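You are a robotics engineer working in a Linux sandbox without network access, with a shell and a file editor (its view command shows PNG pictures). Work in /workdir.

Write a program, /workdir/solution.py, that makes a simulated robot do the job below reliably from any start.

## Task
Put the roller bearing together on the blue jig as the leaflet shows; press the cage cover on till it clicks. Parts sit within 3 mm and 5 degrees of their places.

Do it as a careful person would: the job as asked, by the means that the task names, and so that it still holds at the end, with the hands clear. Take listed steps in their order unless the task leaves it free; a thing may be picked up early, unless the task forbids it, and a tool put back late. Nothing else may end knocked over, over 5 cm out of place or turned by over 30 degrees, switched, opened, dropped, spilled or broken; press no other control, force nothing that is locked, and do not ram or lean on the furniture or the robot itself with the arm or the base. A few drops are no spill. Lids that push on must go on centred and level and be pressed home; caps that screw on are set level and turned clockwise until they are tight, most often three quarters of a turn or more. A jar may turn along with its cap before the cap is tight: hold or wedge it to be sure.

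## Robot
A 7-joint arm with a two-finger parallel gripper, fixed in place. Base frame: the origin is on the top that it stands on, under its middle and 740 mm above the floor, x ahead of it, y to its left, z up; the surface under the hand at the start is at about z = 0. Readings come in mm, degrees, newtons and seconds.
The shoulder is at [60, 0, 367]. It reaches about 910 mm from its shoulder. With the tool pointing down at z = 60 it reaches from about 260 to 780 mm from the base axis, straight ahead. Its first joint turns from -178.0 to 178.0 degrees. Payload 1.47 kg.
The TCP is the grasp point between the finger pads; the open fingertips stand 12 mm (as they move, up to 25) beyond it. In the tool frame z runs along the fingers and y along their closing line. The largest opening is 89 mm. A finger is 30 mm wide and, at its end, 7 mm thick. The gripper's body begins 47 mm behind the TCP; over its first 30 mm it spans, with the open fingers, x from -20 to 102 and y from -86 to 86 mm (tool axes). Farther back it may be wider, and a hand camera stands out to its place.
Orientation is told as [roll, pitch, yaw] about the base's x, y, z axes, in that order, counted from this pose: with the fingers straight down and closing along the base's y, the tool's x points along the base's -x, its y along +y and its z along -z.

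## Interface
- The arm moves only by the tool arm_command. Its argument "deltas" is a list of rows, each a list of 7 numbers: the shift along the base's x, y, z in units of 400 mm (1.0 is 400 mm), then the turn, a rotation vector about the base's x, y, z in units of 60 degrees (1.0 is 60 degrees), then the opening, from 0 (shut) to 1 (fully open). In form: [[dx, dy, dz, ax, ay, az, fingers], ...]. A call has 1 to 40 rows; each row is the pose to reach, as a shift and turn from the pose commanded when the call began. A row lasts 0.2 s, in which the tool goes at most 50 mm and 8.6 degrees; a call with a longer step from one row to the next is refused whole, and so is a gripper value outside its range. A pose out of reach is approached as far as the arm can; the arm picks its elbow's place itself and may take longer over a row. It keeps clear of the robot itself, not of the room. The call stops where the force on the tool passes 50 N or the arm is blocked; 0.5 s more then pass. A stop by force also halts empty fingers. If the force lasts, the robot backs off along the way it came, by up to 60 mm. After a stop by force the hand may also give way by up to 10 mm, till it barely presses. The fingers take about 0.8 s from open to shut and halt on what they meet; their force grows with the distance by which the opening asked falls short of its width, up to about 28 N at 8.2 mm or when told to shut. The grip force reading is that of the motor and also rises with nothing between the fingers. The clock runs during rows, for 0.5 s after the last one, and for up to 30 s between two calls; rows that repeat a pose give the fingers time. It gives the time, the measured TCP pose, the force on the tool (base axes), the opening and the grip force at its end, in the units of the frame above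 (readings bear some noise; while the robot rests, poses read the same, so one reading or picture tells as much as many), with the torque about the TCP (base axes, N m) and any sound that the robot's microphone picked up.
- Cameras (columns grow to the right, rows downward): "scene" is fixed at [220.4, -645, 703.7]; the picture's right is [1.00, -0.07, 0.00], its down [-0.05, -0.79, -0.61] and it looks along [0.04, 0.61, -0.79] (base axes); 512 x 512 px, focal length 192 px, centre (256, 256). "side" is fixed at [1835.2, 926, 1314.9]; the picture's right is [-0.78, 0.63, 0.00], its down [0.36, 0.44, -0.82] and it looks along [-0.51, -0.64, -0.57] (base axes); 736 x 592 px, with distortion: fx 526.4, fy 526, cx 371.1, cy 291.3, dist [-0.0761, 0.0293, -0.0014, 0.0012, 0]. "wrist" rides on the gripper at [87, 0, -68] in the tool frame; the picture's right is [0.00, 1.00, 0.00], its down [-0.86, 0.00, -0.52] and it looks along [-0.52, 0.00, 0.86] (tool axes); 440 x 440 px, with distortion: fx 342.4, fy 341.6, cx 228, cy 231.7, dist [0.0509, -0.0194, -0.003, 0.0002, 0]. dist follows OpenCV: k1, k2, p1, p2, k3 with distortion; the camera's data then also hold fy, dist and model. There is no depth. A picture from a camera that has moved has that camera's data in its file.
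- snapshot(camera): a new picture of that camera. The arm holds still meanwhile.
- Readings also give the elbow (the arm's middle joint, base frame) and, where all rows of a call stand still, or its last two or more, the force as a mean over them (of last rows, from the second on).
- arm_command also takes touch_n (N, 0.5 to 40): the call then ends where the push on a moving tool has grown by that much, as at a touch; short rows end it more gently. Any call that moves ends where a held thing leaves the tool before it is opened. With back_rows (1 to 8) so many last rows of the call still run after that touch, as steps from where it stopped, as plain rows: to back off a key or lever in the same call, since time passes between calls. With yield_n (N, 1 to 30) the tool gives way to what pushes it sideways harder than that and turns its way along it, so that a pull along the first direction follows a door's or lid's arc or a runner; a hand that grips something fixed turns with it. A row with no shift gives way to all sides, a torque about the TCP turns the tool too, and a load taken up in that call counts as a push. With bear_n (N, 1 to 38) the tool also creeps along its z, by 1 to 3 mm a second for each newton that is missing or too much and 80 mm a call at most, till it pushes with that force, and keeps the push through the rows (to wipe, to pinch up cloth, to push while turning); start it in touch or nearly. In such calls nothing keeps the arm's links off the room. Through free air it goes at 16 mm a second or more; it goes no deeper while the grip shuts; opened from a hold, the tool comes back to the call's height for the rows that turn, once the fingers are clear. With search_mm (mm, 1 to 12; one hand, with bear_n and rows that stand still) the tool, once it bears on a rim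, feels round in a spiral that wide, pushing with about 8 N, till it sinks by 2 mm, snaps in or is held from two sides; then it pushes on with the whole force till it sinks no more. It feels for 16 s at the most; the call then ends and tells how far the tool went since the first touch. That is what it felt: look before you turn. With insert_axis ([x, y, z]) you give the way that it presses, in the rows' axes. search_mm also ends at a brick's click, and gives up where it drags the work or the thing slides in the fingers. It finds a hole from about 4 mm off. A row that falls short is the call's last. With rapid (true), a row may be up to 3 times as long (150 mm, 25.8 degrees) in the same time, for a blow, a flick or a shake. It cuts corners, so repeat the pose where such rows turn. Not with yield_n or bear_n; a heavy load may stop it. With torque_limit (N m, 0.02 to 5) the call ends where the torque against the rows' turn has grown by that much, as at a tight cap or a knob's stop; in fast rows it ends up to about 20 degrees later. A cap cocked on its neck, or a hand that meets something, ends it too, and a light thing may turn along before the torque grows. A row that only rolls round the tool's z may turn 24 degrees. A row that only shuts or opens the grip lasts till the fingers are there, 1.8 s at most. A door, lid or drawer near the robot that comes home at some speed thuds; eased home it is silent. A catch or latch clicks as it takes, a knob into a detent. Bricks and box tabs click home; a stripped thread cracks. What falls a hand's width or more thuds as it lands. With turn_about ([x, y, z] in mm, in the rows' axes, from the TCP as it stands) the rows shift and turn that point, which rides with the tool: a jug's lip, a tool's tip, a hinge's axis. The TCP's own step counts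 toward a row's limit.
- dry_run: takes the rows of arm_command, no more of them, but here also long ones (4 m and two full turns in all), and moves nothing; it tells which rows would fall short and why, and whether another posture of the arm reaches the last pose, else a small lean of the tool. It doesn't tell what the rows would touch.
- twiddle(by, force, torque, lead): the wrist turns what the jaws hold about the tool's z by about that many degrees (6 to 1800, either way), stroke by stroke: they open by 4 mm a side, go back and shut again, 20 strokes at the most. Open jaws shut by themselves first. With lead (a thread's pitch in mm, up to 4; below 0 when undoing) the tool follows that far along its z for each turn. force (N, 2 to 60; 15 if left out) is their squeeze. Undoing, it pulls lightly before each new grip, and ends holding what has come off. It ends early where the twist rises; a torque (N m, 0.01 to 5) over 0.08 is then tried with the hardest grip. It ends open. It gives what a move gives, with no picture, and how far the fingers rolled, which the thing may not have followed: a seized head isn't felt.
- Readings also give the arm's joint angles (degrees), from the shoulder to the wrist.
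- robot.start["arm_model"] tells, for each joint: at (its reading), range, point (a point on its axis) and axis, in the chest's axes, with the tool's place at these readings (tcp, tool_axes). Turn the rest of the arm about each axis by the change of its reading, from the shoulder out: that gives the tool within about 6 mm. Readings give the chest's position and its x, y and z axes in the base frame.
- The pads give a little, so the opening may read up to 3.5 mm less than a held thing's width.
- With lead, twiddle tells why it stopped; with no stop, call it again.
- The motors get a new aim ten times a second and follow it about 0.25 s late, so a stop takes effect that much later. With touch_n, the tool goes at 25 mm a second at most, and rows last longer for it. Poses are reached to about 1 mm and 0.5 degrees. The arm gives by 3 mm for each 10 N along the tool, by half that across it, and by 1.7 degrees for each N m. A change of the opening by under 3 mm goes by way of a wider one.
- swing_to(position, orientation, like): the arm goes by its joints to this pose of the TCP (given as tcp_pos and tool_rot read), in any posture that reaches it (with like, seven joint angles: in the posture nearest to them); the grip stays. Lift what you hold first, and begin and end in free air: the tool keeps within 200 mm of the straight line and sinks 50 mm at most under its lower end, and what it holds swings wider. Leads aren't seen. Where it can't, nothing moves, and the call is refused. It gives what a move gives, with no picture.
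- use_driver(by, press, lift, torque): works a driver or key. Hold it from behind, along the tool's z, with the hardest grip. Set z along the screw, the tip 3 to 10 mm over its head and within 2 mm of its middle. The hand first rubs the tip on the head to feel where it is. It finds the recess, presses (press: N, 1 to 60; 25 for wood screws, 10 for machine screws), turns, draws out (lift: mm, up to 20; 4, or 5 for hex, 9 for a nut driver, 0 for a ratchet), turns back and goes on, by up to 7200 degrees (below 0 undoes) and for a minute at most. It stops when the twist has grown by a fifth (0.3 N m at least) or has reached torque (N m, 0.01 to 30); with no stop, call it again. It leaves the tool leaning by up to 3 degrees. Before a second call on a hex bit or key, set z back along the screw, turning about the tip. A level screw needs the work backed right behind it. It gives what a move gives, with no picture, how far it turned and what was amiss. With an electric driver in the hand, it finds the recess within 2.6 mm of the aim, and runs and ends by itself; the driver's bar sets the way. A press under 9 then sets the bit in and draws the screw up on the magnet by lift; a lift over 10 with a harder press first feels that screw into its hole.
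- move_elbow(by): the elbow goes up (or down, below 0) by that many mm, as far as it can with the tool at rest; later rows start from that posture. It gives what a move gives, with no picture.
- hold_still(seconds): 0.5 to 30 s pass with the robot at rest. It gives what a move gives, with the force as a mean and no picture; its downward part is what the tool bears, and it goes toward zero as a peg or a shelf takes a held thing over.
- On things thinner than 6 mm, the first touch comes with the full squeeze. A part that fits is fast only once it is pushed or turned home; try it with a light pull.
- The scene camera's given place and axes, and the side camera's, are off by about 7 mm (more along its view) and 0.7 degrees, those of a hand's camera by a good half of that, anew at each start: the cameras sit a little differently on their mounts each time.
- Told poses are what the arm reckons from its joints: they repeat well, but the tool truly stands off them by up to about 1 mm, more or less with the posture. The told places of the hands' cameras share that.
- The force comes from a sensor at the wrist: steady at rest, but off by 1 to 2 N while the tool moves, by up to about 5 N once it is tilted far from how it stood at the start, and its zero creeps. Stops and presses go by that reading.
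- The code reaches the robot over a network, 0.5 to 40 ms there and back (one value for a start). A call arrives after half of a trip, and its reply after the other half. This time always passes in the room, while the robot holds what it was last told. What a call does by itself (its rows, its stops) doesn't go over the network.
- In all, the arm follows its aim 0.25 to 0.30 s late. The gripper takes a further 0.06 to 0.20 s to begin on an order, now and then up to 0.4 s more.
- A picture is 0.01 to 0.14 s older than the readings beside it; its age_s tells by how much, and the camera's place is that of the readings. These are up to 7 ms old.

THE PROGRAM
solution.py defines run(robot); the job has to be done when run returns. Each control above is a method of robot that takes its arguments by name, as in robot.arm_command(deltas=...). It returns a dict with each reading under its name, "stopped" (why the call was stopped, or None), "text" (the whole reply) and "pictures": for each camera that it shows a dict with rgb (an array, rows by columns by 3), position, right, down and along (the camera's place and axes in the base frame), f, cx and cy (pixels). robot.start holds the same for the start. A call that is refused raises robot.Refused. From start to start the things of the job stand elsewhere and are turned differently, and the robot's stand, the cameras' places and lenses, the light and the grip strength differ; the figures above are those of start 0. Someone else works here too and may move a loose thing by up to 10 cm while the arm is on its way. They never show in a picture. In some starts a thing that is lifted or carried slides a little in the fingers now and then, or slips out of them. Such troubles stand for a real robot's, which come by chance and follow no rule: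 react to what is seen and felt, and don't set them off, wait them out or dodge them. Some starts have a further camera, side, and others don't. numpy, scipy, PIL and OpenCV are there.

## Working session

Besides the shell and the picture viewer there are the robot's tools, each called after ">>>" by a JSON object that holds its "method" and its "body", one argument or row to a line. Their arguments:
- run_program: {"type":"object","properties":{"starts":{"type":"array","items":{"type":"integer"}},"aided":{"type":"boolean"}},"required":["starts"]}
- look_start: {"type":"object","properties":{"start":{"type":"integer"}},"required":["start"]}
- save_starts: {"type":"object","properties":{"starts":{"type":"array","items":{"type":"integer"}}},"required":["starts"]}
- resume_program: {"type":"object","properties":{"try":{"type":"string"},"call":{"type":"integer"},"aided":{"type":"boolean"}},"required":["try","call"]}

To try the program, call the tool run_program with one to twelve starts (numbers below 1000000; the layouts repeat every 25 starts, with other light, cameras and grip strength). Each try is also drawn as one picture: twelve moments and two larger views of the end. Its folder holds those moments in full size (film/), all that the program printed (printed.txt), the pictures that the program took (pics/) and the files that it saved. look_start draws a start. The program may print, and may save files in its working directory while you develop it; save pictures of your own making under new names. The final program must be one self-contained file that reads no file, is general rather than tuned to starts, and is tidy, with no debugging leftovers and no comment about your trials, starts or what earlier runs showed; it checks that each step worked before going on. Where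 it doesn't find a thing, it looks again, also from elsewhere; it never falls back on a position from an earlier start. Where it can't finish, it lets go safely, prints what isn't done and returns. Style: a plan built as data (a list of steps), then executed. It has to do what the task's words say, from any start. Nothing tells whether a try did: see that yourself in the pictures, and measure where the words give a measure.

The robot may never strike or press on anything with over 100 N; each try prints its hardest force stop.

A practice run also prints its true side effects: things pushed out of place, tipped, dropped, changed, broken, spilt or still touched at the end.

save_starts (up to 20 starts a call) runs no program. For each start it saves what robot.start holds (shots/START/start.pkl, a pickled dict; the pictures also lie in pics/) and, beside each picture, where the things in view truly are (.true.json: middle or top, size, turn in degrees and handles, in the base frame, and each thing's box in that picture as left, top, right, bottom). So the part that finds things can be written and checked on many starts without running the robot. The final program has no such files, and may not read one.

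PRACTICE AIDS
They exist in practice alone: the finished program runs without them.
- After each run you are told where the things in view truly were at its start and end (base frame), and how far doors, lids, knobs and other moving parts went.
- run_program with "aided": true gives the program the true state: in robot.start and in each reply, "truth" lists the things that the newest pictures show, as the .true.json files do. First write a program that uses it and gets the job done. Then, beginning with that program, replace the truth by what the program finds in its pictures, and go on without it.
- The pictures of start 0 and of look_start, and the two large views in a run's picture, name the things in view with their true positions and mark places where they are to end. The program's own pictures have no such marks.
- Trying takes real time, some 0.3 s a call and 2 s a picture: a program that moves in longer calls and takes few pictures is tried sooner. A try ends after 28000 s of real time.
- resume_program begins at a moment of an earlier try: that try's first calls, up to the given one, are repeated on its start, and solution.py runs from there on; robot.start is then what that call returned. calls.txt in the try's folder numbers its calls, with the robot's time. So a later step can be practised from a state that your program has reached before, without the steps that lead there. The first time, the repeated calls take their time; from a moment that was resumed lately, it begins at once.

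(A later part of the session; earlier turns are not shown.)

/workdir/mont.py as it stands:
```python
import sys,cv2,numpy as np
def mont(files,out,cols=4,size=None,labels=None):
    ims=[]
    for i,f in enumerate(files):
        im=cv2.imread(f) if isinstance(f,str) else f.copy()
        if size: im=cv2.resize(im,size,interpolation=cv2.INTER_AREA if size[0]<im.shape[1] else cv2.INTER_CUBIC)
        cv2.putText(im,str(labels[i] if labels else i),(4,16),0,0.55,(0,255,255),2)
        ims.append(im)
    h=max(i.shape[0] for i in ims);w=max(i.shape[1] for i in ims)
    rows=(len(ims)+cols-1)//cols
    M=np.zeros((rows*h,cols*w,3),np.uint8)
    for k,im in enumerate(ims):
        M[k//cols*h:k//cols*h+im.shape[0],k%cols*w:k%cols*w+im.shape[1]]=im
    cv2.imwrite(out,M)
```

```bash
cd /workdir && cat src/d_view.py src/e_find.py src/f_fit.py
```

```text
# --------------------------------------------------------------------------- pictures

class View:
    """A wrist picture with its camera's pose, as brightness and two colour ratios (logarithms)."""

    def __init__(self, picture, offset, opening, mount):
        self.lens = picture
        told = np.array([picture["right"], picture["down"], picture["along"]], float).T
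        self.told_axes = Rotation.from_matrix(told).as_matrix()
        self.told_pos = np.array(picture["position"], float) - offset
        self.tool_axes = self.told_axes @ CAMERA_AXES.T
        self.tcp = self.told_pos - self.tool_axes @ CAMERA_ON_TOOL
        red, green, blue = np.log(picture["rgb"].astype(np.float32) + 12).transpose(2, 0, 1)
        self.image = np.dstack([(red + green + blue) / 6, red - green, blue - green])
        self.mount(mount)
        self.open = self.beside_fingers(opening)

    def mount(self, error):
        """Corrects the told pose by the mount's error: a shift and a turn in the camera's axes."""
        self.pos = self.told_pos + self.told_axes @ error[:3]
        self.axes = self.told_axes @ turn(*error[3:])

    def project(self, points):
        local = (points - self.pos) @ self.axes
        x, y = np.moveaxis(np.clip(local[..., :2] / np.maximum(local[..., 2:], 1), -2, 2), -1, 0)
        k1, k2, p1, p2, k3 = self.lens["dist"]
        r2 = np.minimum(x * x + y * y, 1.5)
        gain = 1 + r2 * (k1 + r2 * (k2 + r2 * k3))
        return np.stack([self.lens["f"] * (x * gain + 2 * p1 * x * y + p2 * (r2 + 2 * x * x)) + self.lens["cx"],
                         self.lens["fy"] * (y * gain + 2 * p2 * x * y + p1 * (r2 + 2 * y * y)) + self.lens["cy"]], -1)

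    def beside_fingers(self, opening):
        """Mask of the pixels that the fingers leave free."""
        mask = np.zeros(self.image.shape[:2], np.uint8)
        mask[3:-3, 3:-3] = 1
        for side in (1, -1):
            corners = finger_points(opening - 1.4, side) + UP
            pixels = self.project(self.tcp + corners @ self.tool_axes.T)
            cv2.fillConvexPoly(mask, cv2.convexHull(pixels.round().astype(np.int32)), 0)
        return mask

    def sees(self, pixels):
        return map_coordinates(self.open, [pixels[..., 1], pixels[..., 0]], order=0) > 0

    def on_plane(self, points):
        """The picture at a grid of points, and which of them it shows."""
        pixels = self.project(points).astype(np.float32)
        return (cv2.remap(self.image, pixels, None, cv2.INTER_LINEAR, borderMode=cv2.BORDER_REPLICATE),
                cv2.remap(self.open, pixels, None, cv2.INTER_NEAREST).astype(np.float32))

    def aim(self, z):
        """The point at height z in the middle of the picture."""
        return self.pos + self.axes[:, 2] * (z - self.pos[2]) / self.axes[2, 2]


def grid(centre, half, step):
    span = np.arange(-round(half / step), round(half / step) + 1) * step
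    x, y = np.meshgrid(centre[0] + span, centre[1] + span)
    return np.dstack([x, y, np.full_like(x, centre[2])])


def placed(outline, pose):
    """Points and normals of an outline at a pose: x, y, z, tilt about x and y, yaw."""
    axes = turn(pose[3], pose[4]) @ turn(z=pose[5])
    return outline[:, :3] @ axes.T + pose[:3], outline[:, 3:] @ axes.T


# --------------------------------------------------------------------------- finding things

# Colour ratios of the materials, counted from the table's, which takes out the light's cast.
TABLE, STEEL, WOOD, BLUE = (0, 0), (0.31, 0.16), (0.52, -0.12), (-0.09, 0.6)


def likeness(colours, material, spread=0.11):
    return np.exp(-np.sum((colours - np.float32(material)) ** 2, -1) / (2 * spread ** 2))


class Plane:
    """A picture as it would look from straight above if all it shows lay at one height."""

    def __init__(self, view, centre, half):
        self.step = max(0.4, np.linalg.norm(view.pos - centre) / view.lens["f"])
        self.points = grid(centre, half, self.step)
        self.image, self.shown = view.on_plane(self.points)
        smooth = cv2.GaussianBlur(self.image, (0, 0), 0.7)
        dx, dy = (cv2.Sobel(smooth, cv2.CV_32F, *order, scale=1 / 8) for order in ((1, 0), (0, 1)))
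        xx, yy, xy = (cv2.GaussianBlur((a * b).sum(2), (0, 0), 0.7) for a, b in ((dx, dx), (dy, dy), (dx, dy)))
        strength = (xx + yy + 4e-4) / np.maximum(self.shown, 1e-6)
        self.edge = (xx - yy) / strength, 2 * xy / strength

    def gather(self, layer, points, weights=1.0):
        """At each place, the mean of a layer over the points laid round that place."""
        reach = int(np.abs(points[:, :2]).max() / self.step) + 2
        kernel = np.zeros((2 * reach + 1,) * 2, np.float32)
        cell, rest = np.divmod(points[:, :2] / self.step + reach, 1)
        for corner in product((0, 1), repeat=2):
            share = np.prod(np.where(corner, rest, 1 - rest), 1)
            np.add.at(kernel, tuple((cell + corner).astype(int).T[::-1]), weights * share / len(points))
        return cv2.filter2D(layer, -1, kernel, borderType=cv2.BORDER_CONSTANT)

    def mean(self, layer, points):
        return self.gather(layer * self.shown, points) / np.maximum(self.gather(self.shown, points), 0.3)

    def match(self, outline, yaw=0.0):
        """At each place, how well the picture's edges run along an outline (1 is best)."""
        points, normals = placed(outline, [0, 0, 0, 0, 0, yaw])
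        double = 2 * np.arctan2(normals[:, 1], normals[:, 0])
        along = self.gather(self.edge[0], points, np.cos(double)) + self.gather(self.edge[1], points, np.sin(double))
        return along / np.maximum(self.gather(self.shown, points), 0.8)

    def peaks(self, score, least):
        tops = (score == cv2.dilate(score, np.ones((9, 9)))) & (score > least)
        return sorted(zip(*np.nonzero(tops)), key=lambda cell: -score[cell])[:40]


@dataclass(eq=False)
class Sighting:
    pose: np.ndarray        # of the top face: x, y, z, tilt about x and y, yaw
    score: float
    kind: Kind = None

    @property
    def top(self):
        return self.pose[:3]


def spot_jig(view):
    """The jig's dark disc with the white post, or None."""
    plane = Plane(view, view.aim(DISC), 300)
    score = plane.match(circles((58, 0), count=120))
    light = plane.image[..., 0]
    post = plane.mean(light, circles((4, 0), (9, 0))) - plane.mean(light, circles((35, 0), (50, 0)))
    cells = plane.peaks(score * (post > 0.1), 0.5)
    return Sighting(np.r_[plane.points[cells[0]], 0, 0, 0], score[cells[0]]) if cells else None


def spot(kind, view, centre, half, table_colour):
    """Where a picture shows this kind of part with its top at the height of centre, best first."""
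    plane = Plane(view, centre, half + kind.radius + 14)
    colours = plane.image[..., 1:] - table_colour
    yaws = np.arange(0, kind.period, min(10, kind.period / 9)) if kind.period else [0]
    scores = np.array([plane.match(kind.outline, yaw) for yaw in yaws])
    score = scores.max(0)
    if kind in ROLLERS:
        score *= plane.mean(likeness(colours, STEEL), circles((2, 0), (5, 0))) > 0.4
        score *= plane.mean(likeness(colours, STEEL), circles((13, 0))) < 0.5
    elif kind in (FLAT, INNER, COVER):
        beside = circles((16, 0), (26, 0)) if kind is COVER else circles((38, 0), (43, 0))
        on_wood = plane.mean(likeness(colours, WOOD), beside) > 0.3
        score *= on_wood == (centre[2] - kind.height > 9)
    return [Sighting(np.r_[plane.points[cell], 0, 0, yaws[scores[(slice(None), *cell)].argmax()]], score[cell], kind)
            for cell in plane.peaks(score, kind.least) if apart(plane.points[cell], centre) < half * 1.42]


def jig_yaw(view, disc, table_colour):
    """The heading of the edges of the jig's square blue plate."""
    angles = np.arange(0.0, 360.0)
    ring = np.array([disc - UP * 10 + heading(angle) * 74 for angle in angles])
    image, shown = view.on_plane(ring[None])
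    blue = (shown * likeness(image[..., 1:] - table_colour, BLUE, 0.25))[0]
    return wrap(np.degrees(np.angle(blue @ np.exp(4j * np.radians(angles)))) / 4 + 45, 90)


# --------------------------------------------------------------------------- measuring things

def trace(view, points, normals, reach):
    """Pixels of the strongest edge within reach of each outline point, their normals, and which are clear."""
    pixels = view.project(points)
    along = view.project(points + 0.01 * np.cross(normals, UP)) - pixels
    across = np.c_[-along[:, 1], along[:, 0]] / (np.linalg.norm(along, axis=1, keepdims=True) + 1e-12)
    across *= np.sign(np.sum(across * (view.project(points + 0.01 * normals) - pixels), 1, keepdims=True))
    steps = np.arange(-reach - 2, reach + 2.1, 0.25)
    line = pixels[:, None] + steps[:, None] * across[:, None]
    profile = cv2.remap(view.image, line.astype(np.float32), None, cv2.INTER_LINEAR)
    slope = 4 * np.linalg.norm(gaussian_filter1d(profile, 2.5, axis=1, order=1, mode="nearest"), axis=2)
    crest = (slope >= np.roll(slope, 1, 1)) & (slope > np.roll(slope, -1, 1)) & (np.abs(steps) <= reach)
    best = np.argmax(crest * slope * np.exp(-0.5 * (steps / reach) ** 2), 1).clip(1, len(steps) - 2)
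    before, peak, after = (slope[np.arange(len(best)), best + k] for k in (-1, 0, 1))
    shift = steps[best] + np.clip((before - after) / np.minimum(before - 2 * peak + after, -1e-9) / 8, -0.25, 0.25)
    shown = view.sees(line[:, 0]) & view.sees(line[:, -1])
    return pixels + shift[:, None] * across, across, shown, crest.any(1) & (peak > 0.02)


def fit_edges(views, model, start, spread, reaches, bevel=0.0):
    """Adjusts a model's figures till its outline lies on the edges; also tells the share that does.

    Where a bevel shows as two edges, either may be the stronger, so such points count for less.
    """
    start, spread = np.r_[start, 0.0], np.r_[spread, 0.15]
    free = spread > 0

    def figures(change):
        full = start.copy()
        full[free] += change * spread[free]
        return full

    def misses(change):
        *now, blur = figures(change)
        return np.concatenate([np.sum((edge - view.project(model(np.array(now), view)[0])) * across, 1) - blur
                               for view, (edge, across, _, _) in zip(views, traced)])

    change = np.zeros(free.sum())
    for reach in reaches:
        traced, doubt = [], []
        for view in views:
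            points, normals = model(figures(change)[:-1], view)
            traced.append(trace(view, points, normals, reach))
            width = view.project(points + bevel * (normals - UP)) - view.project(points)
            doubt.append(np.abs(np.sum(width * traced[-1][1], 1)))
        shown, clear = (np.concatenate([one[k] for one in traced]) for k in (2, 3))
        doubt = np.concatenate(doubt)
        weight = shown * clear / (1 + doubt ** 2)
        change = least_squares(lambda c: np.r_[misses(c) * weight, c * 0.4], change,
                               loss="soft_l1", f_scale=0.4, max_nfev=12).x
    hits = shown & clear & (np.abs(misses(change)) < 1 + doubt / 2)
    return figures(change)[:-1], float(hits.sum() / max(shown.sum(), 0.3 * len(shown)))


def refine(kind, views, pose, spread, reaches=(5, 3, 3)):
    """A part's exact pose, from a guess and how far off each of its figures may be."""
    spread = np.multiply(spread, [1, 1, 1, 1, 1, kind.period > 0])
    found = fit_edges(views, lambda now, view: placed(kind.outline, now), pose, spread, reaches, kind.bevel)
    return Sighting(*found, kind)


def shows_roller(view, top):
    """Whether a roller's round, even end face is at this place."""
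    found = refine(ROLLER, [view], np.r_[top, 0, 0, 0], [1, 1, 0, 0, 0, 0], (3, 2))
    face, _ = view.on_plane(placed(circles((2, 0), (4, 0), (6, 0)), found.pose)[0][None])
    return found.score > 0.55 and face[0].std(0).sum() < 0.12


JIG_EDGES = np.vstack([circles((19.6, 8.9), (57.8, -1.15)),
                       repeated([[69.25, y, -11.5, 1, 0, 0] for y in np.linspace(-60, 60, 12)], 4)])
JIG_SIDES = np.repeat([8.9, 7.85, 8.0], 48)


def jig_outline(disc, view):
    """The silhouettes of post, disc and plate, for the pose of the disc's top."""
    points, normals = placed(JIG_EDGES, disc)
    facing = np.sum(normals * (view.pos - points), 1) > 0
    return points - np.outer(facing * JIG_SIDES, UP), normals


def calibrate(views, disc, mount, reaches):
    """The pose of the jig's disc, whose height is known, and the error of the camera's mount."""
    def model(now, view):
        view.mount(now[6:])
        return jig_outline(now[:6], view)

    found, share = fit_edges(views, model, np.r_[disc, mount], [5, 5, 0, 0, 0, 3, 6, 6, 8, 0.7, 0.7, 0.7], reaches)
    return Sighting(found[:6], share), found[6:]
```

```bash
cd /workdir && cat src/g_room.py src/h_hand.py
```

```text
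# --------------------------------------------------------------------------- the room

MAP_STEP = 5.0
MAP = grid([330.0, 0.0, 0.0], 900, MAP_STEP)
BOLT = np.array([57.0, 57.0, -4.0])     # the top of one of the jig's four, from its disc
BASE_PLATE = np.array([[-137.0, -128.0, 70.0], [137.0, 213.0, 100.0]])
LEAFLET_WIDTH, LEAFLET_DEPTH, LEAFLET_HEIGHT, LEAFLET_SLOPE = 420.0, 193.0, 265.0, np.tan(np.radians(30))


def map_cell(points):
    cell = np.rint((points[..., :2] - MAP[0, 0, :2]) / MAP_STEP).astype(int).clip(0, len(MAP) - 1)
    return cell[..., 1], cell[..., 0]


def plate_gap(points):
    """How far points are from the plate that the robot stands on."""
    return np.linalg.norm(points - np.clip(points, *BASE_PLATE), axis=-1)


def ring_gap(points, top, radius, wall=12.0):
    """How far points are from a ring that stands on the table, at the least."""
    out = np.linalg.norm(points[..., :2] - top[:2], axis=-1)
    return np.maximum(np.abs(out - radius + wall / 2) - wall / 2, points[..., 2] - top[2])


class Room:
    """What is known of the table: the jig, the leaflet, the bare places and the loose parts."""

    def __init__(self, jig, table_colour):
        self.jig, self.table_colour = jig, table_colour
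        self.built = POST       # height of what stands on the disc
        self.parts, self.missed = [], []
        self.front = self.facing = self.space = self.clutter = None

    @property
    def table(self):
        return self.jig[2] - DISC

    def on_jig(self, points):
        """Points in the frame of the jig's disc."""
        return (points - self.jig[:3]) @ turn(z=self.jig[5])

    def floor(self, point):
        """The height of the jig's disc, its plate or the table under a point."""
        on_plate = np.abs(self.on_jig(point)[:2]).max() < 70
        return self.table + (DISC if apart(point, self.jig) < 58 else PLATE * on_plate)

    def map(self, views):
        bare, seen = np.zeros((2, *MAP.shape[:2]), np.float32)
        for view in views:
            image, shown = view.on_plane(MAP)
            shown *= np.linalg.norm(MAP - view.pos, axis=2) < 700
            bare = np.maximum(bare, shown * likeness(image[..., 1:] - self.table_colour, TABLE))
            seen = np.maximum(seen, shown)
        self.space = cv2.distanceTransform(np.uint8(bare > 0.5), cv2.DIST_L2, 5) * MAP_STEP
        self.clutter = cv2.GaussianBlur(np.float32(bare <= 0.5), (0, 0), 1.6)
        self.find_leaflet(seen * (plate_gap(MAP + UP * 85) > 30) * np.where(bare > 0.5, -1, 1))

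    def find_leaflet(self, covered):
        """The middle of its lower edge and the way it faces: covered behind, bare in front and beside."""
        half = LEAFLET_WIDTH / 2
        patches = [(0.3, (-120, -5), (-half + 5, half - 5)), (0.2, (-20, -3), (-half + 5, half - 5)),
                   (-0.3, (3, 20), (-half, half)),
                   (-0.1, (-40, 0), (half + 4, half + 25)), (-0.1, (-40, 0), (-half - 25, -half - 4))]
        around = grid([0, 0, 0], 280, MAP_STEP)
        best = 0.0
        for yaw in np.arange(0, 360, 1.5):
            ahead, along = np.moveaxis(around @ turn(z=yaw), -1, 0)[:2]
            masks = [(w, (a[0] <= ahead) & (ahead <= a[1]) & (b[0] <= along) & (along <= b[1])) for w, a, b in patches]
            kernel = sum(w * mask / mask.sum() for w, mask in masks)
            score = cv2.filter2D(np.float32(covered), -1, kernel, borderType=cv2.BORDER_CONSTANT)
            score *= (self.jig[:3] - MAP) @ heading(yaw) > 100
            if score.max() > best:
                best, self.front, self.facing = score.max(), MAP.reshape(-1, 3)[score.argmax()], yaw
        if best < 0.6:
            raise Trouble("the leaflet's stand isn't to be seen")

    def leaflet_gap(self, points):
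        """How far points are from the leaflet's stand, at the least."""
        ahead, along, z = np.moveaxis((points - self.front) @ turn(z=self.facing), -1, 0)
        return np.max([(ahead + z * LEAFLET_SLOPE) / np.hypot(1, LEAFLET_SLOPE), -ahead - LEAFLET_DEPTH,
                       np.abs(along) - LEAFLET_WIDTH / 2, z - LEAFLET_HEIGHT], 0)

    def jig_gap(self, points):
        local = self.on_jig(points)
        local[..., :2] = np.abs(local[..., :2])
        return np.min([np.maximum(local[..., :2].max(-1) - 70, local[..., 2] + 10),
                       ring_gap(local, BOLT, 7),
                       ring_gap(local, UP * self.built, 58, 116)], 0)

    def tall_gap(self, pose, opening):
        """The room that hand and arm have from the leaflet and the robot's plate, and the body from low things."""
        body = pose.carry(BODY)
        hand = np.vstack([pose.fingers(opening), body])
        return min(self.leaflet_gap(hand).min(), plate_gap(hand).min(), body[:, 2].min() - 18,
                   self.leaflet_gap(pose.forearm()).min() - 52)

    def low_gap(self, points, but=None):
        """The room that points have from the jig and the loose parts."""
        return min([self.jig_gap(points).min()] + [ring_gap(points, part.top, part.kind.radius).min()
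                                                   for part in self.parts if part is not but])

    def shows(self, view, point, radius=0.0):
        """Whether all round a point is in the picture, with neither leaflet nor plate in the way."""
        ray = np.linspace(view.pos, point, 80)
        return (view.sees(view.project(point + circles((radius, 0), count=8)[:, :3])).all()
                and self.leaflet_gap(ray).min() > 4 and plate_gap(ray).min() > 1)

    def take_stock(self, views, kinds):
        """Brings the list of loose parts up to date for all that the pictures show."""
        self.parts = [part for part in self.parts
                      if not any(self.shows(view, part.top, part.kind.radius) for view in views)]
        for kind in kinds:
            seen = [part for view in views for centre, half in self.search_areas(kind, view)
                    for part in spot(kind, view, centre + UP * kind.height, half, self.table_colour)
                    if self.shows(view, part.top)]
            for part in sorted(seen, key=lambda part: -part.score):
                if self.is_new(part):
                    self.parts.append(part)

    def search_areas(self, kind, view):
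        """The levels on which a picture may show a part, as squares; a roller may have fallen on the jig."""
        if kind not in ROLLERS:
            return [(view.aim(self.table + rest), 280) for rest in kind.rests]
        ledges = [(at(self.jig, self.table + level), 80) for level in (PLATE, DISC) if self.shows(view, self.jig[:3])]
        return [(view.aim(self.table + np.mean(kind.rests)), 280)] + ledges

    def is_new(self, part):
        """Whether a sighting is neither a listed part, nor a fitted one, nor a bolt of the jig."""
        kind, foot = part.kind, part.top - UP * part.kind.height
        if kind in ROLLERS:
            return (abs(foot[2] - self.floor(foot)) < 5 and apart(foot, self.jig) > CAGE.radius + 6
                    and apart(np.abs(self.on_jig(foot)), BOLT) > 22
                    and all(ring_gap(at(foot, 0), other.top, other.kind.radius) > 6 for other in self.parts))
        return (self.jig_gap(at(foot, 0)) > 0.4 * kind.radius - 2
                and all(other.kind is not kind and apart(foot, other.top) > kind.radius + other.kind.radius - 8
                        for other in self.parts))

    def doubts(self, part):
        """How often the hand has failed to get a part at this place."""
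        return sum(apart(place, part.top) < 15 for place in self.missed)

    def free_places(self, radius, near):
        """Bare places on the table with room for a part and the fingers, nearest first."""
        places = MAP[::4, ::4][self.space[::4, ::4] > radius + 22]
        out = np.linalg.norm((places - SHOULDER)[:, :2], axis=1)
        places = places[(out > 320) & (out < 620) & (self.leaflet_gap(places) > radius + 60)]
        places = sorted(places, key=lambda place: apart(place, near) + apart(place, self.jig))
        return [place for place in places if self.low_gap(place[None]) > radius + 30]


# --------------------------------------------------------------------------- taking and carrying

SURVEY = [outward(angle * way, radius, 350, lean) for radius, lean, way in ((420, 20, 1), (300, 3, -1), (600, 31, 1))
          for angle in range(-90, 91, 30)]
LEANS = (0, 10, -10, 18, -18, 26, -26, 34, 42, 50, 58)
LOOK, HOVER = 105.0, 24.0       # how far back from a grasp the hand takes its two looks


@dataclass
class Hold:
    """How a part sits in the fingers: its middle and its axes, in the tool's frame."""
    kind: Kind
    middle: np.ndarray
    axes: np.ndarray

    @classmethod
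    def of(cls, part, tcp, axes):
        own = turn(*part.pose[3:5]) @ turn(z=part.pose[5])
        return cls(part.kind, (part.top - own[:, 2] * part.kind.height / 2 - tcp) @ axes, axes.T @ own)

    def part_pose(self, tcp, axes):
        own = axes @ self.axes
        tilt = np.degrees(np.cross(UP, own[:, 2]))[:2]
        top = tcp + axes @ self.middle + own[:, 2] * self.kind.height / 2
        return np.r_[top, tilt, bearing(turn(*tilt).T @ own[:, 0])]

    @property
    def lean(self):
        """The hand's lean at which the part stands upright, or near enough to settle so."""
        level = float(np.degrees(np.arctan2(self.axes[0, 2], -self.axes[2, 2])))
        return standing_lean(level) if self.kind is LYING else level

    @property
    def is_level(self):
        """Whether the part is upright when the fingers point down."""
        return self.kind is not LYING and -self.axes[2, 2] > np.cos(np.radians(4))

    @property
    def shape(self):
        radius, half = self.kind.radius, self.kind.height / 2
        return self.middle + circles((radius, half), (radius, -half), count=16)[:, :3] @ self.axes.T

    def hand_at(self, top, yaw):
        """The hand's pose that brings the part's top to this point."""
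        return Pose(top - UP * self.kind.height / 2 - Pose(top, yaw, self.lean).axes @ self.middle, yaw, self.lean)


def standing_lean(lean):
    """The lean that comes nearest to standing up a roller that was taken lying, at this lean."""
    return 54 if lean < 18 else -18


def grasp_pose(part, yaw, lean, side):
    """Where the hand takes a part, with no fingertip lower than what the part lies on allows."""
    kind = part.kind
    axes = Pose(part.top, yaw, lean).axes
    pad = part.top - UP * kind.depth / 2 + side * kind.wall * axes[:, 1]
    pose = Pose(pad - axes[:, 2] * (tip_length(kind.held) - kind.depth / 2), yaw, lean)
    foot = part.top[2] - kind.height
    on_rails = kind in (FLAT, COVER) and foot > 14
    too_low = foot + (-9 if on_rails else 0.7) - pose.fingers(kind.held)[:, 2].min()
    if lean and too_low > 0:
        return pose.moved(UP * too_low + heading(yaw) * np.clip(too_low / np.tan(np.radians(lean)), -9, 9))
    return pose


def grasp_options(part):
    """The ways to take a part (yaw, lean and side), each with a price for the handling that it leaves to do."""
    kind = part.kind
    for lean, side in product(LEANS, (1, -1) if kind.wall else (0,)):
        for twist in range(0, 360, 90 if kind is LYING else kind.period if kind.period and not lean else 15):
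            if kind is LYING:
                price = 150 if twist % 180 else 2 * (90 - abs(standing_lean(lean) - lean))
            else:
                price = 30 * (lean != 0) + 0.5 * abs(lean)
            yield (part.pose[5] + twist, lean, side), price


class Hand:
    """The arm with its camera: looks, finds its way, and takes up and sets down loose parts."""

    def __init__(self, robot):
        self.robot, self.arm = robot, Arm(robot)
        self.mount, self.offsets = np.zeros(6), []
        self.room = self.hold = None
        self.chance = np.random.default_rng(0)

    def look(self):
        reply = self.robot.snapshot(camera="wrist")
        picture = reply["pictures"]["wrist"]
        self.offsets.append(picture["position"] - self.arm.tcp - self.arm.axes @ CAMERA_ON_TOOL)
        return View(picture, np.mean(self.offsets, 0), self.arm.width, self.mount)

    def overview(self):
        """Pictures of all the table within reach, from high above it."""
        if self.room and self.room.facing is not None:
            self.travel(outward(azimuth(self.arm.tcp), 400, 420))
        else:
            self.arm.move(self.arm.pose.at_least(420), 20)
        views = []
        for pose in SURVEY:
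            try:
                self.arm.swing(pose)
            except self.robot.Refused:
                continue
            if self.arm.opening < WIDEST:
                self.arm.grip(WIDEST)
            views.append(self.look())
        self.arm.swing(outward(azimuth(self.room.jig[:3]) if self.room else 0, 400, 350))
        return views

    def raise_elbow(self):
        if self.arm.elbow_aside:
            high = outward(azimuth(self.arm.tcp), 400, 350)
            self.travel(high)
            self.arm.swing(high)

    def is_clear(self, pose):
        low = pose.fingers(self.arm.width)
        if self.hold:
            low = np.vstack([low, pose.carry(self.hold.shape)])
        return (self.room.tall_gap(pose, self.arm.width) > 6 and self.room.low_gap(low) > 1
                and self.room.leaflet_gap(low).min() > 6 and plate_gap(low).min() > 6)

    def travel(self, goal):
        """Goes to a pose above the parts, by the lowest way that is clear."""
        start = self.arm.pose
        for z, radius in product((0, 150, 230, 350), (None, 430, 320)):
            stops = [start.at_least(z), goal.at_least(z)]
            if radius:
                stops[1:1] = [Pose(outward(azimuth(stop.pos), radius, stop.pos[2]).pos, stop.yaw, stop.lean)
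                              for stop in stops]
            stops = [start, *stops, goal]
            way = [pose for a, b in zip(stops, stops[1:]) if a.differs(b) for pose in between(a, b, 36)] or [goal]
            if all(self.is_clear(pose) for pose in way[:-1]) and self.arm.can_follow(way):
                return self.arm.follow(way)
        raise Trouble("there is no clear way for the hand")

    def withdraw(self):
        """Goes back along the fingers till they, and what they hold, are above the parts."""
        pose = self.arm.pose
        low = pose.fingers(self.arm.width) if not self.hold else pose.carry(self.hold.shape)
        missing = CARRY - low[:, 2].min()
        if missing > 1:
            raised = pose.moved(UP * min(missing, 12))
            clear = raised.back((missing - min(missing, 12)) / -pose.axes[2, 2])
            self.arm.follow(between(pose, raised, 6) + between(raised, clear, 14))

    def best_pose(self, poses, prices, opening, part=None):
        """Which of the poses near the table the arm reaches at the least price, twist and crowding, or None."""
        def cost(pose):
            tall = min(self.room.tall_gap(pose.back(distance), opening) for distance in (0, 35, 70, LOOK))
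            tips = pose.fingers(opening)
            low = min(self.room.low_gap(tips, part), self.room.low_gap(pose.carry(BODY)) - 5)
            crowding = self.room.clutter[map_cell(tips[tips[:, 2] < tips[:, 2].min() + 15])].mean()
            folded = np.linalg.norm(pose.wrist - SHOULDER) < 200
            return (1000 * (tall < 7) + 2 * max(0, 28 - tall) + 12 * max(0, 5 - low) + 0.5 * max(0, 20 - low)
                    + 25 * crowding + 0.06 * abs(pose.spin) + 3 * folded * max(0, abs(pose.spin) - 20))

        ranked = sorted((cost(pose) + prices[index], index) for index, pose in enumerate(poses)
                        if pose.in_reach and pose.back(LOOK).in_reach)
        for price, index in ranked[:60]:
            pose = poses[index]
            over = Pose(outward(azimuth(pose.pos), 430, 200).pos, pose.yaw, pose.lean)
            if price < 1000 and self.arm.can_follow(between(self.arm.pose, over, 90) + [pose.back(LOOK), pose]):
                return index
        return None

    def choose_grasp(self, part, doubts):
        """The yaw, lean and side with which to take a part; after failures, other ones get their turn."""
        options, prices = zip(*grasp_options(part))
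        prices = prices + self.chance.uniform(0, 60 * doubts, len(prices))
        index = self.best_pose([grasp_pose(part, *option) for option in options], prices, part.kind.opening, part)
        if index is None:
            raise Trouble(f"the hand can't get at the {part.kind.name}")
        return options[index]

    def locate(self, part, view):
        """Finds a part again near its known place, in a picture from above it; tells whether it is there."""
        seen = [other for kind in (ROLLERS if part.kind in ROLLERS else [part.kind])
                for other in spot(kind, view, part.top, 25, self.room.table_colour)]
        if not seen:
            return False
        guess = min(seen, key=lambda other: apart(other.top, part.top) - 60 * other.score)
        period = guess.kind.period
        guess.pose[5] = part.pose[5] + (wrap(guess.pose[5] - part.pose[5], period) if period else 0)
        found = refine(guess.kind, [view], guess.pose, [3, 3, 0, 0, 0, 3])
        if found.score > 0.5:
            part.pose, part.kind = found.pose, found.kind
        return found.score > 0.5

    def pin_down(self, part, far, near):
        """Fixes a part's pose from two looks; if they tell what it lies on, the nearer one tells where."""
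        kind = part.kind
        found = both = refine(kind, [far, near], part.pose, [3, 3, 3, 0, 0, 3], (8, 4, 3))
        tops = self.room.table + kind.height + np.array(kind.rests)
        z = tops[np.abs(tops + 0.5 - both.top[2]).argmin()]
        if abs(z - both.top[2]) < 3 and abs(self.arm.pose.lean) < 20:
            ray = both.top - near.pos
            guess = np.r_[near.pos + ray * (z - near.pos[2]) / ray[2], both.pose[3:]]
            found = refine(kind, [near], guess, [1, 1, 0, 0, 0, 2], (3, 3))
        print("   pin", kind.name, round(z - both.top[2], 2), round(z, 1), round(both.score, 2), round(found.score, 2))
        if found.score > 0.45:
            part.pose = found.pose
        return found.score > 0.45

    def take(self, part, doubts):
        """Looks at a part, grasps it and lifts it; tells whether it was there."""
        arm = self.arm
        arm.grip(part.kind.opening)
        for _ in range(3):
            known, (yaw, lean, side) = replace(part), self.choose_grasp(part, doubts)
            self.travel(grasp_pose(part, yaw, lean, side).back(LOOK))
            far = self.look()
            if not self.locate(part, far):
                return False
            twist = part.pose[5] - known.pose[5]
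            if part.kind is known.kind and apart(known.top, part.top) < 8 and abs(twist) < 15:
                break
        kind, yaw = part.kind, yaw + twist
        arm.move(grasp_pose(part, yaw, lean, side).back(HOVER + kind.depth / 2), 25)
        if kind is not LYING and not self.pin_down(part, far, self.look()):
            return False
        grasp = grasp_pose(part, yaw, lean, side)
        arm.approach(grasp.back(kind.depth + 3))
        if arm.press_to(grasp) > 0.4 * kind.depth:
            raise Trouble(f"a finger met something on its way round the {kind.name}")
        arm.grip(0)
        if abs(arm.width - kind.held) > 2.5:
            raise Trouble(f"the fingers didn't close on the {kind.name}")
        self.room.parts.remove(part)
        self.hold = Hold.of(part, arm.tcp, arm.axes)
        self.hold.middle[1] = -side * kind.wall
        self.withdraw()
        return True

    def let_go(self):
        self.arm.grip(self.hold.kind.release)
        self.hold = None
        self.withdraw()

    def set_down(self):
        """Stands the held part on a free place within easy reach."""
        hold, arm = self.hold, self.arm
        kind = ROLLER if hold.kind is LYING else hold.kind
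        for place in self.room.free_places(kind.radius, arm.tcp)[:60:4]:
            top = at(place, self.room.table + kind.height)
            poses = [hold.hand_at(top, yaw) for yaw in range(0, 360, 20)]
            index = self.best_pose(poses, np.zeros(len(poses)), kind.release)
            if index is None:
                continue
            self.travel(poses[index].moved(UP * (CARRY + 5)))
            arm.move(poses[index].moved(UP * 22), 12)
            if arm.press_to(poses[index].moved(-UP * 6)) < 19:
                self.room.parts.append(Sighting(np.r_[top, 0, 0, hold.part_pose(arm.tcp, arm.axes)[5]], 1.0, kind))
                return self.let_go()
            self.withdraw()
        raise Trouble(f"there is no free place for the {kind.name}")
```

```bash
cd /workdir && cat src/i_job.py src/dev.py
```

```text
# --------------------------------------------------------------------------- the job

# Looks at the jig that tell the camera's mount: spin, shift along the tool's x and y, height over the disc.
JIG_LOOKS = ((0, -20, 0, 190), (0, 30, 60, 130), (0, -60, -55, 130), (-80, -10, 0, 75), (-160, -10, 0, 100),
             (-80, 20, 0, 130), (80, -10, 0, 100), (160, -10, 0, 75), (80, -30, 30, 130), (0, 0, 0, 50))
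# Shifts along the tool's x and y for a part that doesn't go in where it is aimed.
PROBES = ((0, 0), (0, 0), (1.1, 0), (-1.1, 0), (0, 1.1), (0, -1.1), (2.2, 0), (-2.2, 0))


class Job:
    """The steps of the assembly; each one checks its own result and raises Trouble if it is amiss."""

    def __init__(self, robot):
        self.hand = Hand(robot)
        self.arm = self.hand.arm
        self.wanted = [CAGE, OUTER, COVER, INNER, FLAT, ROLLER, LYING]
        self.views = self.cage = self.lost_at = None
        self.filled = []
        self.unsure = False

    @property
    def room(self):
        return self.hand.room

    def survey(self):
        self.views = self.hand.overview()
        seen = [(jig, view) for view in self.views for jig in [spot_jig(view)] if jig]
        if not seen:
            raise Trouble("the jig isn't to be seen")
        jig, view = max(seen, key=lambda pair: pair[0].score - apart(pair[0].top, pair[1].aim(DISC)) / 2000)
        image, shown = view.on_plane(grid(at(jig.top, 0), 200, 4))
        table_colour = np.median(image[shown > 0], 0)[1:]
        self.hand.room = Room(np.r_[jig.pose[:5], jig_yaw(view, jig.top, table_colour)], table_colour)
        self.room.map(self.views)

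    def measure_jig(self):
        """Finds the jig and the camera's mount from looks all round, and the height by a touch on the post."""
        hand, room = self.hand, self.room
        views = []
        for spin, x, y, z in JIG_LOOKS:
            yaw = azimuth(room.jig[:3]) + spin
            hand.travel(Pose(room.jig[:3] + turn(z=yaw) @ [x, y, z], yaw))
            views.append(hand.look())
            if len(views) == 1:
                jig = spot_jig(views[0])
                if jig is None:
                    raise Trouble("the jig isn't where it seemed to be")
                room.jig = np.r_[jig.pose[:5], jig_yaw(views[0], jig.top, room.table_colour)]
        jig, mount = calibrate(views, room.jig, np.zeros(6), (24, 12, 6, 3))
        post = Pose(jig.top + UP * (POST + tip_length(0)), yaw)
        self.arm.grip(0)
        self.arm.approach(post.moved(UP * 9))
        if not 2 < self.arm.press_to(post.moved(-UP * 5), 3) < 9:
            raise Trouble("the post isn't at the height where it seemed to be")
        jig.pose[2] = self.arm.tcp[2] - tip_length(0) - POST
        hand.withdraw()
        jig, hand.mount = calibrate(views, jig.pose, mount, (4, 2, 2))
        if jig.score < 0.6:
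            raise Trouble("the jig's pictures don't agree")
        room.jig = jig.pose
        self.cage = jig.pose + [0, 0, CAGE.seat, 0, 0, 0]

    def list_parts(self):
        for view in self.views:
            view.mount(self.hand.mount)
        self.room.map(self.views)
        self.room.take_stock(self.views, self.wanted)

    def look_again(self, place):
        """Takes stock round a place, from well above it."""
        self.arm.grip(WIDEST)
        out = np.clip(apart(place, SHOULDER) - 40, 300, 640)
        self.hand.travel(outward(azimuth(place), out, 300, np.interp(apart(place, SHOULDER), [200, 400], [3, 31])))
        self.room.take_stock([self.hand.look()], self.wanted)

    def fetch(self, kind):
        """Ends with the part held level."""
        hand, room, searched = self.hand, self.room, False
        for _ in range(12):
            if hand.hold and hand.hold.is_level:
                return
            if hand.hold:
                hand.set_down()
            part = max((part for part in room.parts if part.kind.name == kind.name), default=None,
                       key=lambda part: part.score - 0.3 * room.doubts(part))
            if not searched and (part is None or room.doubts(part) > 2):
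                self.views, searched = hand.overview(), True
                self.list_parts()
            elif part:
                hand.raise_elbow()
                room.missed.append(part.top)
                if hand.take(part, room.doubts(part) - 1):
                    room.missed.pop()
                else:
                    room.parts.remove(part)
                    hand.withdraw()
                    self.look_again(part.top)
        raise Trouble(f"no {kind.name} is to be found")

    def place_of(self, kind, cage):
        """Where the part's top belongs if the cage has this pose."""
        if kind is ROLLER:
            return self.pocket(cage, next(k for k in range(8) if k not in self.filled))
        return at(self.room.jig if kind in (FLAT, CAGE) else cage, self.room.jig[2] + kind.seat)

    def pocket(self, cage, index):
        return at(cage[:3] + heading(cage[5] + 45 * index) * PITCH, self.room.jig[2] + ROLLER.seat)

    def yaw_for(self, kind):
        """The hand's heading for fitting a part, with the least twist of the wrist."""
        top, yaws = self.place_of(kind, self.cage), self.room.jig[5] + 45 * np.arange(8)
        if kind is ROLLER:
            yaws = bearing(top - self.cage[:3]) + np.array([90, -90])
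        elif kind is CAGE:
            yaws -= bearing(Pose(top, 0, self.hand.hold.lean).axes @ self.hand.hold.axes[:, 0])
        elif kind is COVER:
            yaws += 22.5
        return min(yaws, key=lambda yaw: abs(wrap(yaw - azimuth(top))))

    def check_hold(self, view):
        """Takes in how the part sits in the fingers; tells whether it is fit to go in like that.

        The flat pads leave it little play, so where it seems to have shifted far, it has slid down.
        """
        hold = self.hand.hold
        known = hold.part_pose(view.tcp, view.tool_axes)
        found = refine(hold.kind, [view], known, [2, 2, 0, 0, 0, 2], (7, 4, 3))
        print("   hold", hold.kind.name, ((found.top - known[:3]) @ view.tool_axes).round(2), round(found.score, 2))
        if found.score < 0.55 or apart(found.top, known) > (2.4 if hold.kind.wall else 1.2):
            guesses = (known - [0, 0, slide, 0, 0, 0] for slide in (1.5, 4.5, 7.5))
            slid = max((refine(hold.kind, [view], guess, [0.2, 0.2, 3, 0, 0, 2]) for guess in guesses),
                       key=lambda other: other.score)
            print("   slid", ((slid.top - known[:3]) @ view.tool_axes).round(2), round(slid.score, 2))
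            if slid.score > found.score - 0.1:
                found = slid
        if found.score > 0.45:
            self.hand.hold = Hold.of(found, view.tcp, view.tool_axes)
        return found.score > 0.45

    def find_cage(self, view):
        found = refine(CAGE, [view], self.cage, [1.5, 1.5, 0, 0, 0, 2], (6, 3, 2))
        print("   cage", (found.pose - self.room.jig)[[0, 1, 5]].round(2), round(found.score, 2))
        if found.score > 0.55:
            self.cage = found.pose

    def insert(self, kind):
        """Lowers the held part into the cage as it stands, and on the way down draws it to the jig's middle."""
        hand, arm = self.hand, self.arm
        for probe in PROBES:
            above = at(self.place_of(kind, self.cage), CARRY + kind.height + 1)
            hand.travel(hand.hold.hand_at(above, self.yaw_for(kind)))
            view = hand.look()
            if not self.check_hold(view):
                break
            if kind is ROLLER:
                self.find_cage(view)
            home = hand.hold.hand_at(self.place_of(kind, self.cage), self.yaw_for(kind))
            home = home.moved(home.axes[:, :2] @ probe)
            arm.approach(home.moved(UP * (kind.mouth + 3)))
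            if kind.mouth < 10 or arm.press_to(home.moved(UP * (kind.mouth - 5)), 5) < 2:
                if kind in (ROLLER, INNER):
                    true = np.r_[self.cage[:5] if kind is ROLLER else self.room.jig[:5], self.room.jig[5]]
                    home = home.moved(self.place_of(kind, true) - self.place_of(kind, self.cage))
                arm.press_to(home.moved(UP * (kind.drop or -2.5)), 7)
            print("   short", round(arm.tcp[2] - home.pos[2] - kind.drop, 2))
            if arm.tcp[2] - home.pos[2] < kind.drop + 2.2:
                if kind is COVER:
                    arm.press_to(arm.pose.moved(-UP * 5), 10)
                return hand.let_go()
            hand.withdraw()
        hand.set_down()
        raise Trouble(f"the {kind.name} doesn't go in as it is held")

    def look_at_jig(self):
        yaw = azimuth(self.room.jig[:3])
        yaw += np.clip(wrap(self.arm.pose.yaw - yaw), -90, 90)
        self.hand.travel(Pose(self.room.jig[:3] + UP * 135 - heading(yaw) * 40, yaw))
        return self.hand.look()

    def is_fitted(self, kind, count, least):
        """Whether a look at the jig shows the part in its place, or so many rollers."""
        view = self.look_at_jig()
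        if kind is ROLLER:
            self.find_cage(view)
            self.filled = [k for k in range(8) if shows_roller(view, self.pocket(self.cage, k))]
            return len(self.filled) >= count
        seat = self.room.jig + [0, 0, kind.seat, 0, 0, 0]
        found = refine(kind, [view], seat, [2, 2, 0, 0, 0, 3], (7, 4, 3))
        print("   seated", kind.name, (found.pose - seat)[[0, 1, 5]].round(2), round(found.score, 2))
        if found.score < least or apart(found.top, seat) > 2.6 or abs(found.pose[5] - seat[5]) > 4:
            return False
        if kind is CAGE:
            self.cage = found.pose
        return True

    def fit(self, kind, count=1):
        """Fetches a part and puts it in its place, unless it has come to rest there already."""
        if self.hand.hold or not self.unsure or not self.is_fitted(kind, count, 0.78):
            self.fetch(kind)
            self.insert(kind)
            self.room.built = max(self.room.built, kind.seat)
            if not self.is_fitted(kind, count, 0.62):
                raise Trouble(f"the {kind.name} isn't in its place")
        self.unsure, self.room.built = False, max(self.room.built, kind.seat)
        if kind is not ROLLER or count == 8:
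            self.wanted = [other for other in self.wanted if other.name != kind.name]

    def press_round(self, kind, force):
        """Presses on a ring's top with the shut fingertips, at four places; tells how high it stands at the most."""
        hand, arm, jig = self.hand, self.arm, self.room.jig
        arm.grip(0)
        heights = []
        for angle in azimuth(jig[:3]) + np.array([0, 180, 90, 270]):
            yaw = azimuth(jig[:3]) + 90 * (abs(wrap(angle - azimuth(jig[:3]), 180)) < 45)
            home = Pose(jig[:3] + heading(angle) * (kind.radius - 2) + UP * (kind.seat + tip_length(0)), yaw)
            hand.travel(home.moved(UP * 20))
            heights.append(arm.press_to(home.moved(-UP * 6), force) - 6)
            arm.move(home.moved(UP * 20), 10)
        print("   round", np.round(heights, 2))
        return max(heights)

    def hear_click(self):
        if not self.arm.clicks:
            self.press_round(COVER, 15)
        if not self.arm.clicks:
            raise Trouble("the cover didn't click")

    def feel_outer_ring(self):
        if self.press_round(OUTER, 5) > 2:
            raise Trouble("the outer ring stands too high")

    def recover(self):
        """Gets the hand clear after a trouble, and looks for a part that it has lost."""
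        hand, arm = self.hand, self.arm
        if self.room is None:
            return
        self.unsure = True
        if hand.hold and abs(arm.width - hand.hold.kind.held) > 3:
            hand.hold, self.lost_at = None, arm.tcp
        if not hand.hold and arm.opening == 0:
            arm.grip(arm.width + 8)
        hand.withdraw()
        if self.lost_at is not None:
            place, self.lost_at = self.lost_at, None
            self.look_again(place)

    def leave(self):
        """Puts down what the hand holds and takes it away from the work."""
        if self.hand.hold:
            self.hand.set_down()
        self.hand.withdraw()
        self.hand.travel(outward(azimuth(self.room.jig[:3]), 380, 220))


PLAN = [("look over the table", Job.survey, ()),
        ("measure the jig", Job.measure_jig, ()),
        ("find the parts", Job.list_parts, ()),
        ("lay the flat steel ring over the post", Job.fit, (FLAT,)),
        ("set the cage round it", Job.fit, (CAGE,)),
        *((f"stand roller {count} in a pocket", Job.fit, (ROLLER, count)) for count in range(1, 9)),
        ("lower the inner ring between the rollers", Job.fit, (INNER,)),
        ("press the cage cover on", Job.fit, (COVER,)),
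        ("make sure that the cover has clicked", Job.hear_click, ()),
        ("lower the outer ring over the rollers", Job.fit, (OUTER,)),
        ("make sure that the outer ring is down", Job.feel_outer_ring, ()),
        ("take the hand away", Job.leave, ())]
ATTEMPTS = 6


def attempt(job, name, step, arguments):
    """Runs a step, and again after a trouble; tells whether it worked."""
    for number in range(ATTEMPTS):
        try:
            if number:
                job.recover()
            step(job, *arguments)
            return True
        except (Trouble, job.hand.robot.Refused) as trouble:
            print(f"{name}: {trouble}")
    return False


def run(robot):
    job = Job(robot)
    for number, step in enumerate(PLAN):
        print("==", step[0])
        if not attempt(job, *step):
            print("Not done:", "; ".join(name for name, _, _ in PLAN[number:]))
            if job.cage is not None:
                attempt(job, *PLAN[-1])
            return
    print("The bearing is assembled.")


# ---- development wrapper (not part of the final program) ----
import pickle as _pk, time as _time, traceback as _tb
_real_run = run
class _Spy:
    def __init__(s, robot):
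        s._r = robot; s.start = robot.start; s.Refused = robot.Refused; s._n = 0; s._last = robot.start; s._calls = 0
    def __getattr__(s, name):
        f = getattr(s._r, name)
        def call(**kw):
            r = f(**kw); s._calls += 1
            if name == 'snapshot':
                s._n += 1
                _pk.dump({'pic': r['pictures'][kw['camera']], 'last': {k: v for k, v in s._last.items() if k not in ('pictures', 'truth', 'arm_model')}, 'truth': r.get('truth')}, open(f'snap_{s._n}.pkl', 'wb'))
                print(f'  #{s._calls} snap {s._n}')
            elif name == 'dry_run':
                print(f'  #{s._calls} dry', r['text'].replace('\n', ' | ')[:160])
            else:
                s._last = r
                extra = {k: v for k, v in r.items() if k in ('heard', 'mean force') or 'reach' in k}
                opts = {k: v for k, v in kw.items() if k not in ('deltas', 'position', 'orientation', 'like')}
                print(f'  #{s._calls} {name[:5]} {len(kw.get("deltas", []))} {opts or ""} t{r["t"]} {r["tcp_pos"]} {r["tool_rot"]} F{r["ft_force"]} w{r["grip_width"]} g{r["grip_force"]} J{[round(x) for x in r["joint angles"]]} {(r["stopped"] or "")[:70]} {extra or ""}'.replace(', ', ' '))
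            return r
        return call
def run(robot):
    t = _time.process_time()
    try:
        (_body if '_body' in globals() else _real_run)(_Spy(robot))
    except Exception:
        print('EXCEPTION', _tb.format_exc())
    print('cpu', round(_time.process_time() - t, 1))
    print("\n" * 3000)
```

```bash
cd /workdir && cat tb.sh sh.sh pv.py off.py && ./tb.sh 022 | cut -c1-200 | head -90
```

```text
#!/bin/bash
# tb.sh prefix : troubles only
for d in runs/$1_*; do echo "-- $(basename $d)"; grep -v '^$' $d/printed.txt | awk '/^  #[0-9]+ snap/{s=$3} /^  #/{c=$1;next} /^==/{next} /^   slid|^   short [2-9]|^   short [0-9][0-9]|^   inject|^   askew/{print "   [" c " s" s "]" $0;next} /^   /{next} /^cpu|^The bearing/{next} {print "   [" c " s" s "] " $0}' | cut -c1-${2:-150}; done
#!/bin/bash
# sh.sh run from to : log between call numbers
grep -v '^$' runs/$1/printed.txt | awk -v a=$2 -v b=$3 '/^  #/{n=substr($1,2)+0} n>=a && n<=b' | grep -v 'dry every' | sed -e "s/{'mean force.*//" -e 's/stopped in row/STOP/' -e 's/: the force on the tool changed.*/ touch/' -e 's/arm_c //' | cut -c1-${4:-170}
import sys,pickle,cv2
from mont import mont
ims=[];L=[]
for a in sys.argv[1:]:
    run,ns=a.split(':')
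    for n in ns.split(','):
        s=pickle.load(open(f'/workdir/runs/{run}/snap_{n}.pkl','rb')); ims.append(s['pic']['rgb'][:,:,::-1].copy()); L.append(f'{run[-8:]} {n}')
mont(ims,'v/a.png',min(4,len(ims)),labels=L)
import glob,pickle,sys,time,os
for f in sorted(glob.glob('/workdir/src/[a-z]_*.py')): exec(open(f).read())
from mont import mont
np.set_printoptions(precision=2,suppress=True,linewidth=200)
def snap(run,n): return pickle.load(open(f'/workdir/runs/{run}/snap_{n}.pkl','rb'))
def view(run,n,mount=np.zeros(6),d=np.zeros(3)):
    s=snap(run,n); v=View(s['pic'],d,s['last']['grip_width'] if 'last' in s else s['w'],np.array(mount,float)); v.s=s; return v
SURV=sorted(os.path.basename(d) for d in glob.glob('/workdir/runs/01[34]_*'))
def nsnap(run): return len(glob.glob(f'/workdir/runs/{run}/snap_*.pkl'))
def truth(vs):
    T={}
    for v in vs:
        for t in v.s['truth'] or []: T[(t['name'],round(t['centre'][0]/12),round(t['centre'][1]/12))]=t
    out=[]
    for t in T.values():
        if not any(o['name']==t['name'] and apart(o['centre'],t['centre'])<5 for o in out): out.append(t)
    return out
def bgr(v): return v.lens['rgb'][:,:,::-1].copy()
def runcal(run,z=None,verbose=True):
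    vs=[view(run,n) for n in range(1,32)]
    d=np.mean([v.told_pos-v.s['last']['tcp_pos']-v.tool_axes@CAMERA_ON_TOOL for v in vs],0)
    vs=[view(run,n,d=d) for n in range(22,32)]
    j=spot_jig(vs[0]); im,sh=vs[0].on_plane(grid(at(j.top,0),200,4)); tc=np.median(im[sh>0],0)[1:]
    j,m=calibrate(vs,np.r_[j.pose[:5],jig_yaw(vs[0],j.top,tc)],np.zeros(6),(24,12,6,3))
    import re
    L=[l for l in open(f'/workdir/runs/{run}/printed.txt') if "{'touch_n': 3}" in l]
    z=float(re.findall(r'\[([^\]]*)\]',L[0])[0].split()[2])-24-11
    j.pose[2]=z; j,m=calibrate(vs,j.pose,m,(4,2,2))
    if verbose:
        print(run,'d',d,'jig',j.pose,round(j.score,2),'mount',m)
        for v in vs:
            v.mount(m); x,s=fit_edges([v],jig_outline,j.pose,[2,2,2,0,0,1],(4,2,2)); print('  ',(x-j.pose)[[0,1,2,5]],round(s,2),v.s['last']['joint angles'])
    return d,j.pose,m,tc
def overlay(v,items,scale=2,crop=None):
    im=cv2.resize(bgr(v),None,fx=scale,fy=scale,interpolation=cv2.INTER_CUBIC)
    for o,p,col in items:
        for q in v.project(placed(o,p)[0]): cv2.circle(im,tuple(((q+.5)*scale-.5).round().astype(int)),1,col,-1)
    if crop:
        c=(v.project(items[0][1][None,:3])[0]*scale).astype(int); h=crop*scale//2; im=cv2.getRectSubPix(im,(2*h,2*h),tuple(map(float,c)))
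    return im
def events(run,pat):
    import re
    last=None; out=[]
    for l in open(f'/workdir/runs/{run}/printed.txt'):
        mm=re.match(r'\s+#\d+ snap (\d+)',l)
        if mm: last=int(mm.group(1))
        elif re.search(pat,l): out.append((last,l.strip()))
    return out
_cal={}
def cal(run):
    f=f'/workdir/runs/{run}/cal.pkl'
    if not os.path.exists(f): pickle.dump(runcal(run,verbose=False),open(f,'wb'))
    return pickle.load(open(f,'rb'))
def tr(v,name): return [t for t in v.s['truth'] or [] if name in t['name']]
-- 022_start226
   [#119 s37] set the cage round it: the part slipped out of the fingers
   [#235 s57] stand roller 4 in a pocket: the part slipped out of the fingers
   [#355 s76] stand roller 8 in a pocket: the part slipped out of the fingers
   [#372 s79] stand roller 8 in a pocket: a finger met something on its way round the roller
   [#385 s81] stand roller 8 in a pocket: a finger met something on its way round the roller
   [#448 s105] stand roller 8 in a pocket: a finger met something on its way round the roller
   [#510 s129] stand roller 8 in a pocket: a finger met something on its way round the roller
   [#574 s153] stand roller 8 in a pocket: a finger met something on its way round the roller
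   [#574 s153] Not done: stand roller 8 in a pocket; lower the inner ring between the rollers; press the cage cover on; make sure that the cover has c
-- 022_start227
   [#147 s42]   short 6.6
   [#155 s43]   short 15.2
   [#161 s44]   short 15.8
   [#215 s51]   short 6.1
   [#222 s52]   short 6.0
   [#230 s53]   short 6.7
   [#326 s69] stand roller 6 in a pocket: the fingers didn't close on the roller
-- 022_start229
   [#355 s77] press the cage cover on: the part slipped out of the fingers
-- 022_start231
-- 022_start233
   [#326 s72]   slid [ 0.01 -0.11  2.3 ] 1.0
-- 022_start234
   [#193 s48]   short 6.7
   [#202 s49]   short 7.4
   [#210 s50]   short 7.5
   [#242 s55]   short 6.5
   [#296 s62]   short 6.2
-- 022_start235
-- 022_start237
   [#135 s41] stand roller 1 in a pocket: the part slipped out of the fingers
   [#232 s56]   slid [0.01 0.05 2.39] 0.9
   [#302 s67] stand roller 6 in a pocket: the part slipped out of the fingers
   [#361 s75] stand roller 7 in a pocket: the arm stopped on its way: out of reach
   [#362 s75] stand roller 7 in a pocket: the arm stopped on its way: out of reach
   [#363 s75] stand roller 7 in a pocket: the arm stopped on its way: out of reach
-- 022_start238
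   [#119 s37] set the cage round it: the part slipped out of the fingers
   [#172 s60] set the cage round it: no pronged cage is to be found
   [#220 s82] set the cage round it: no pronged cage is to be found
   [#268 s104] set the cage round it: no pronged cage is to be found
   [#316 s126] set the cage round it: no pronged cage is to be found
   [#364 s148] set the cage round it: no pronged cage is to be found
   [#364 s148] Not done: set the cage round it; stand roller 1 in a pocket; stand roller 2 in a pocket; stand roller 3 in a pocket; stand roller 4 in 
-- 022_start241
-- 022_start246
   [#164 s44]   slid [-0.01  0.06  1.27] 1.0
   [#285 s64]   short 6.4
   [#396 s82] press the cage cover on: the part slipped out of the fingers
```

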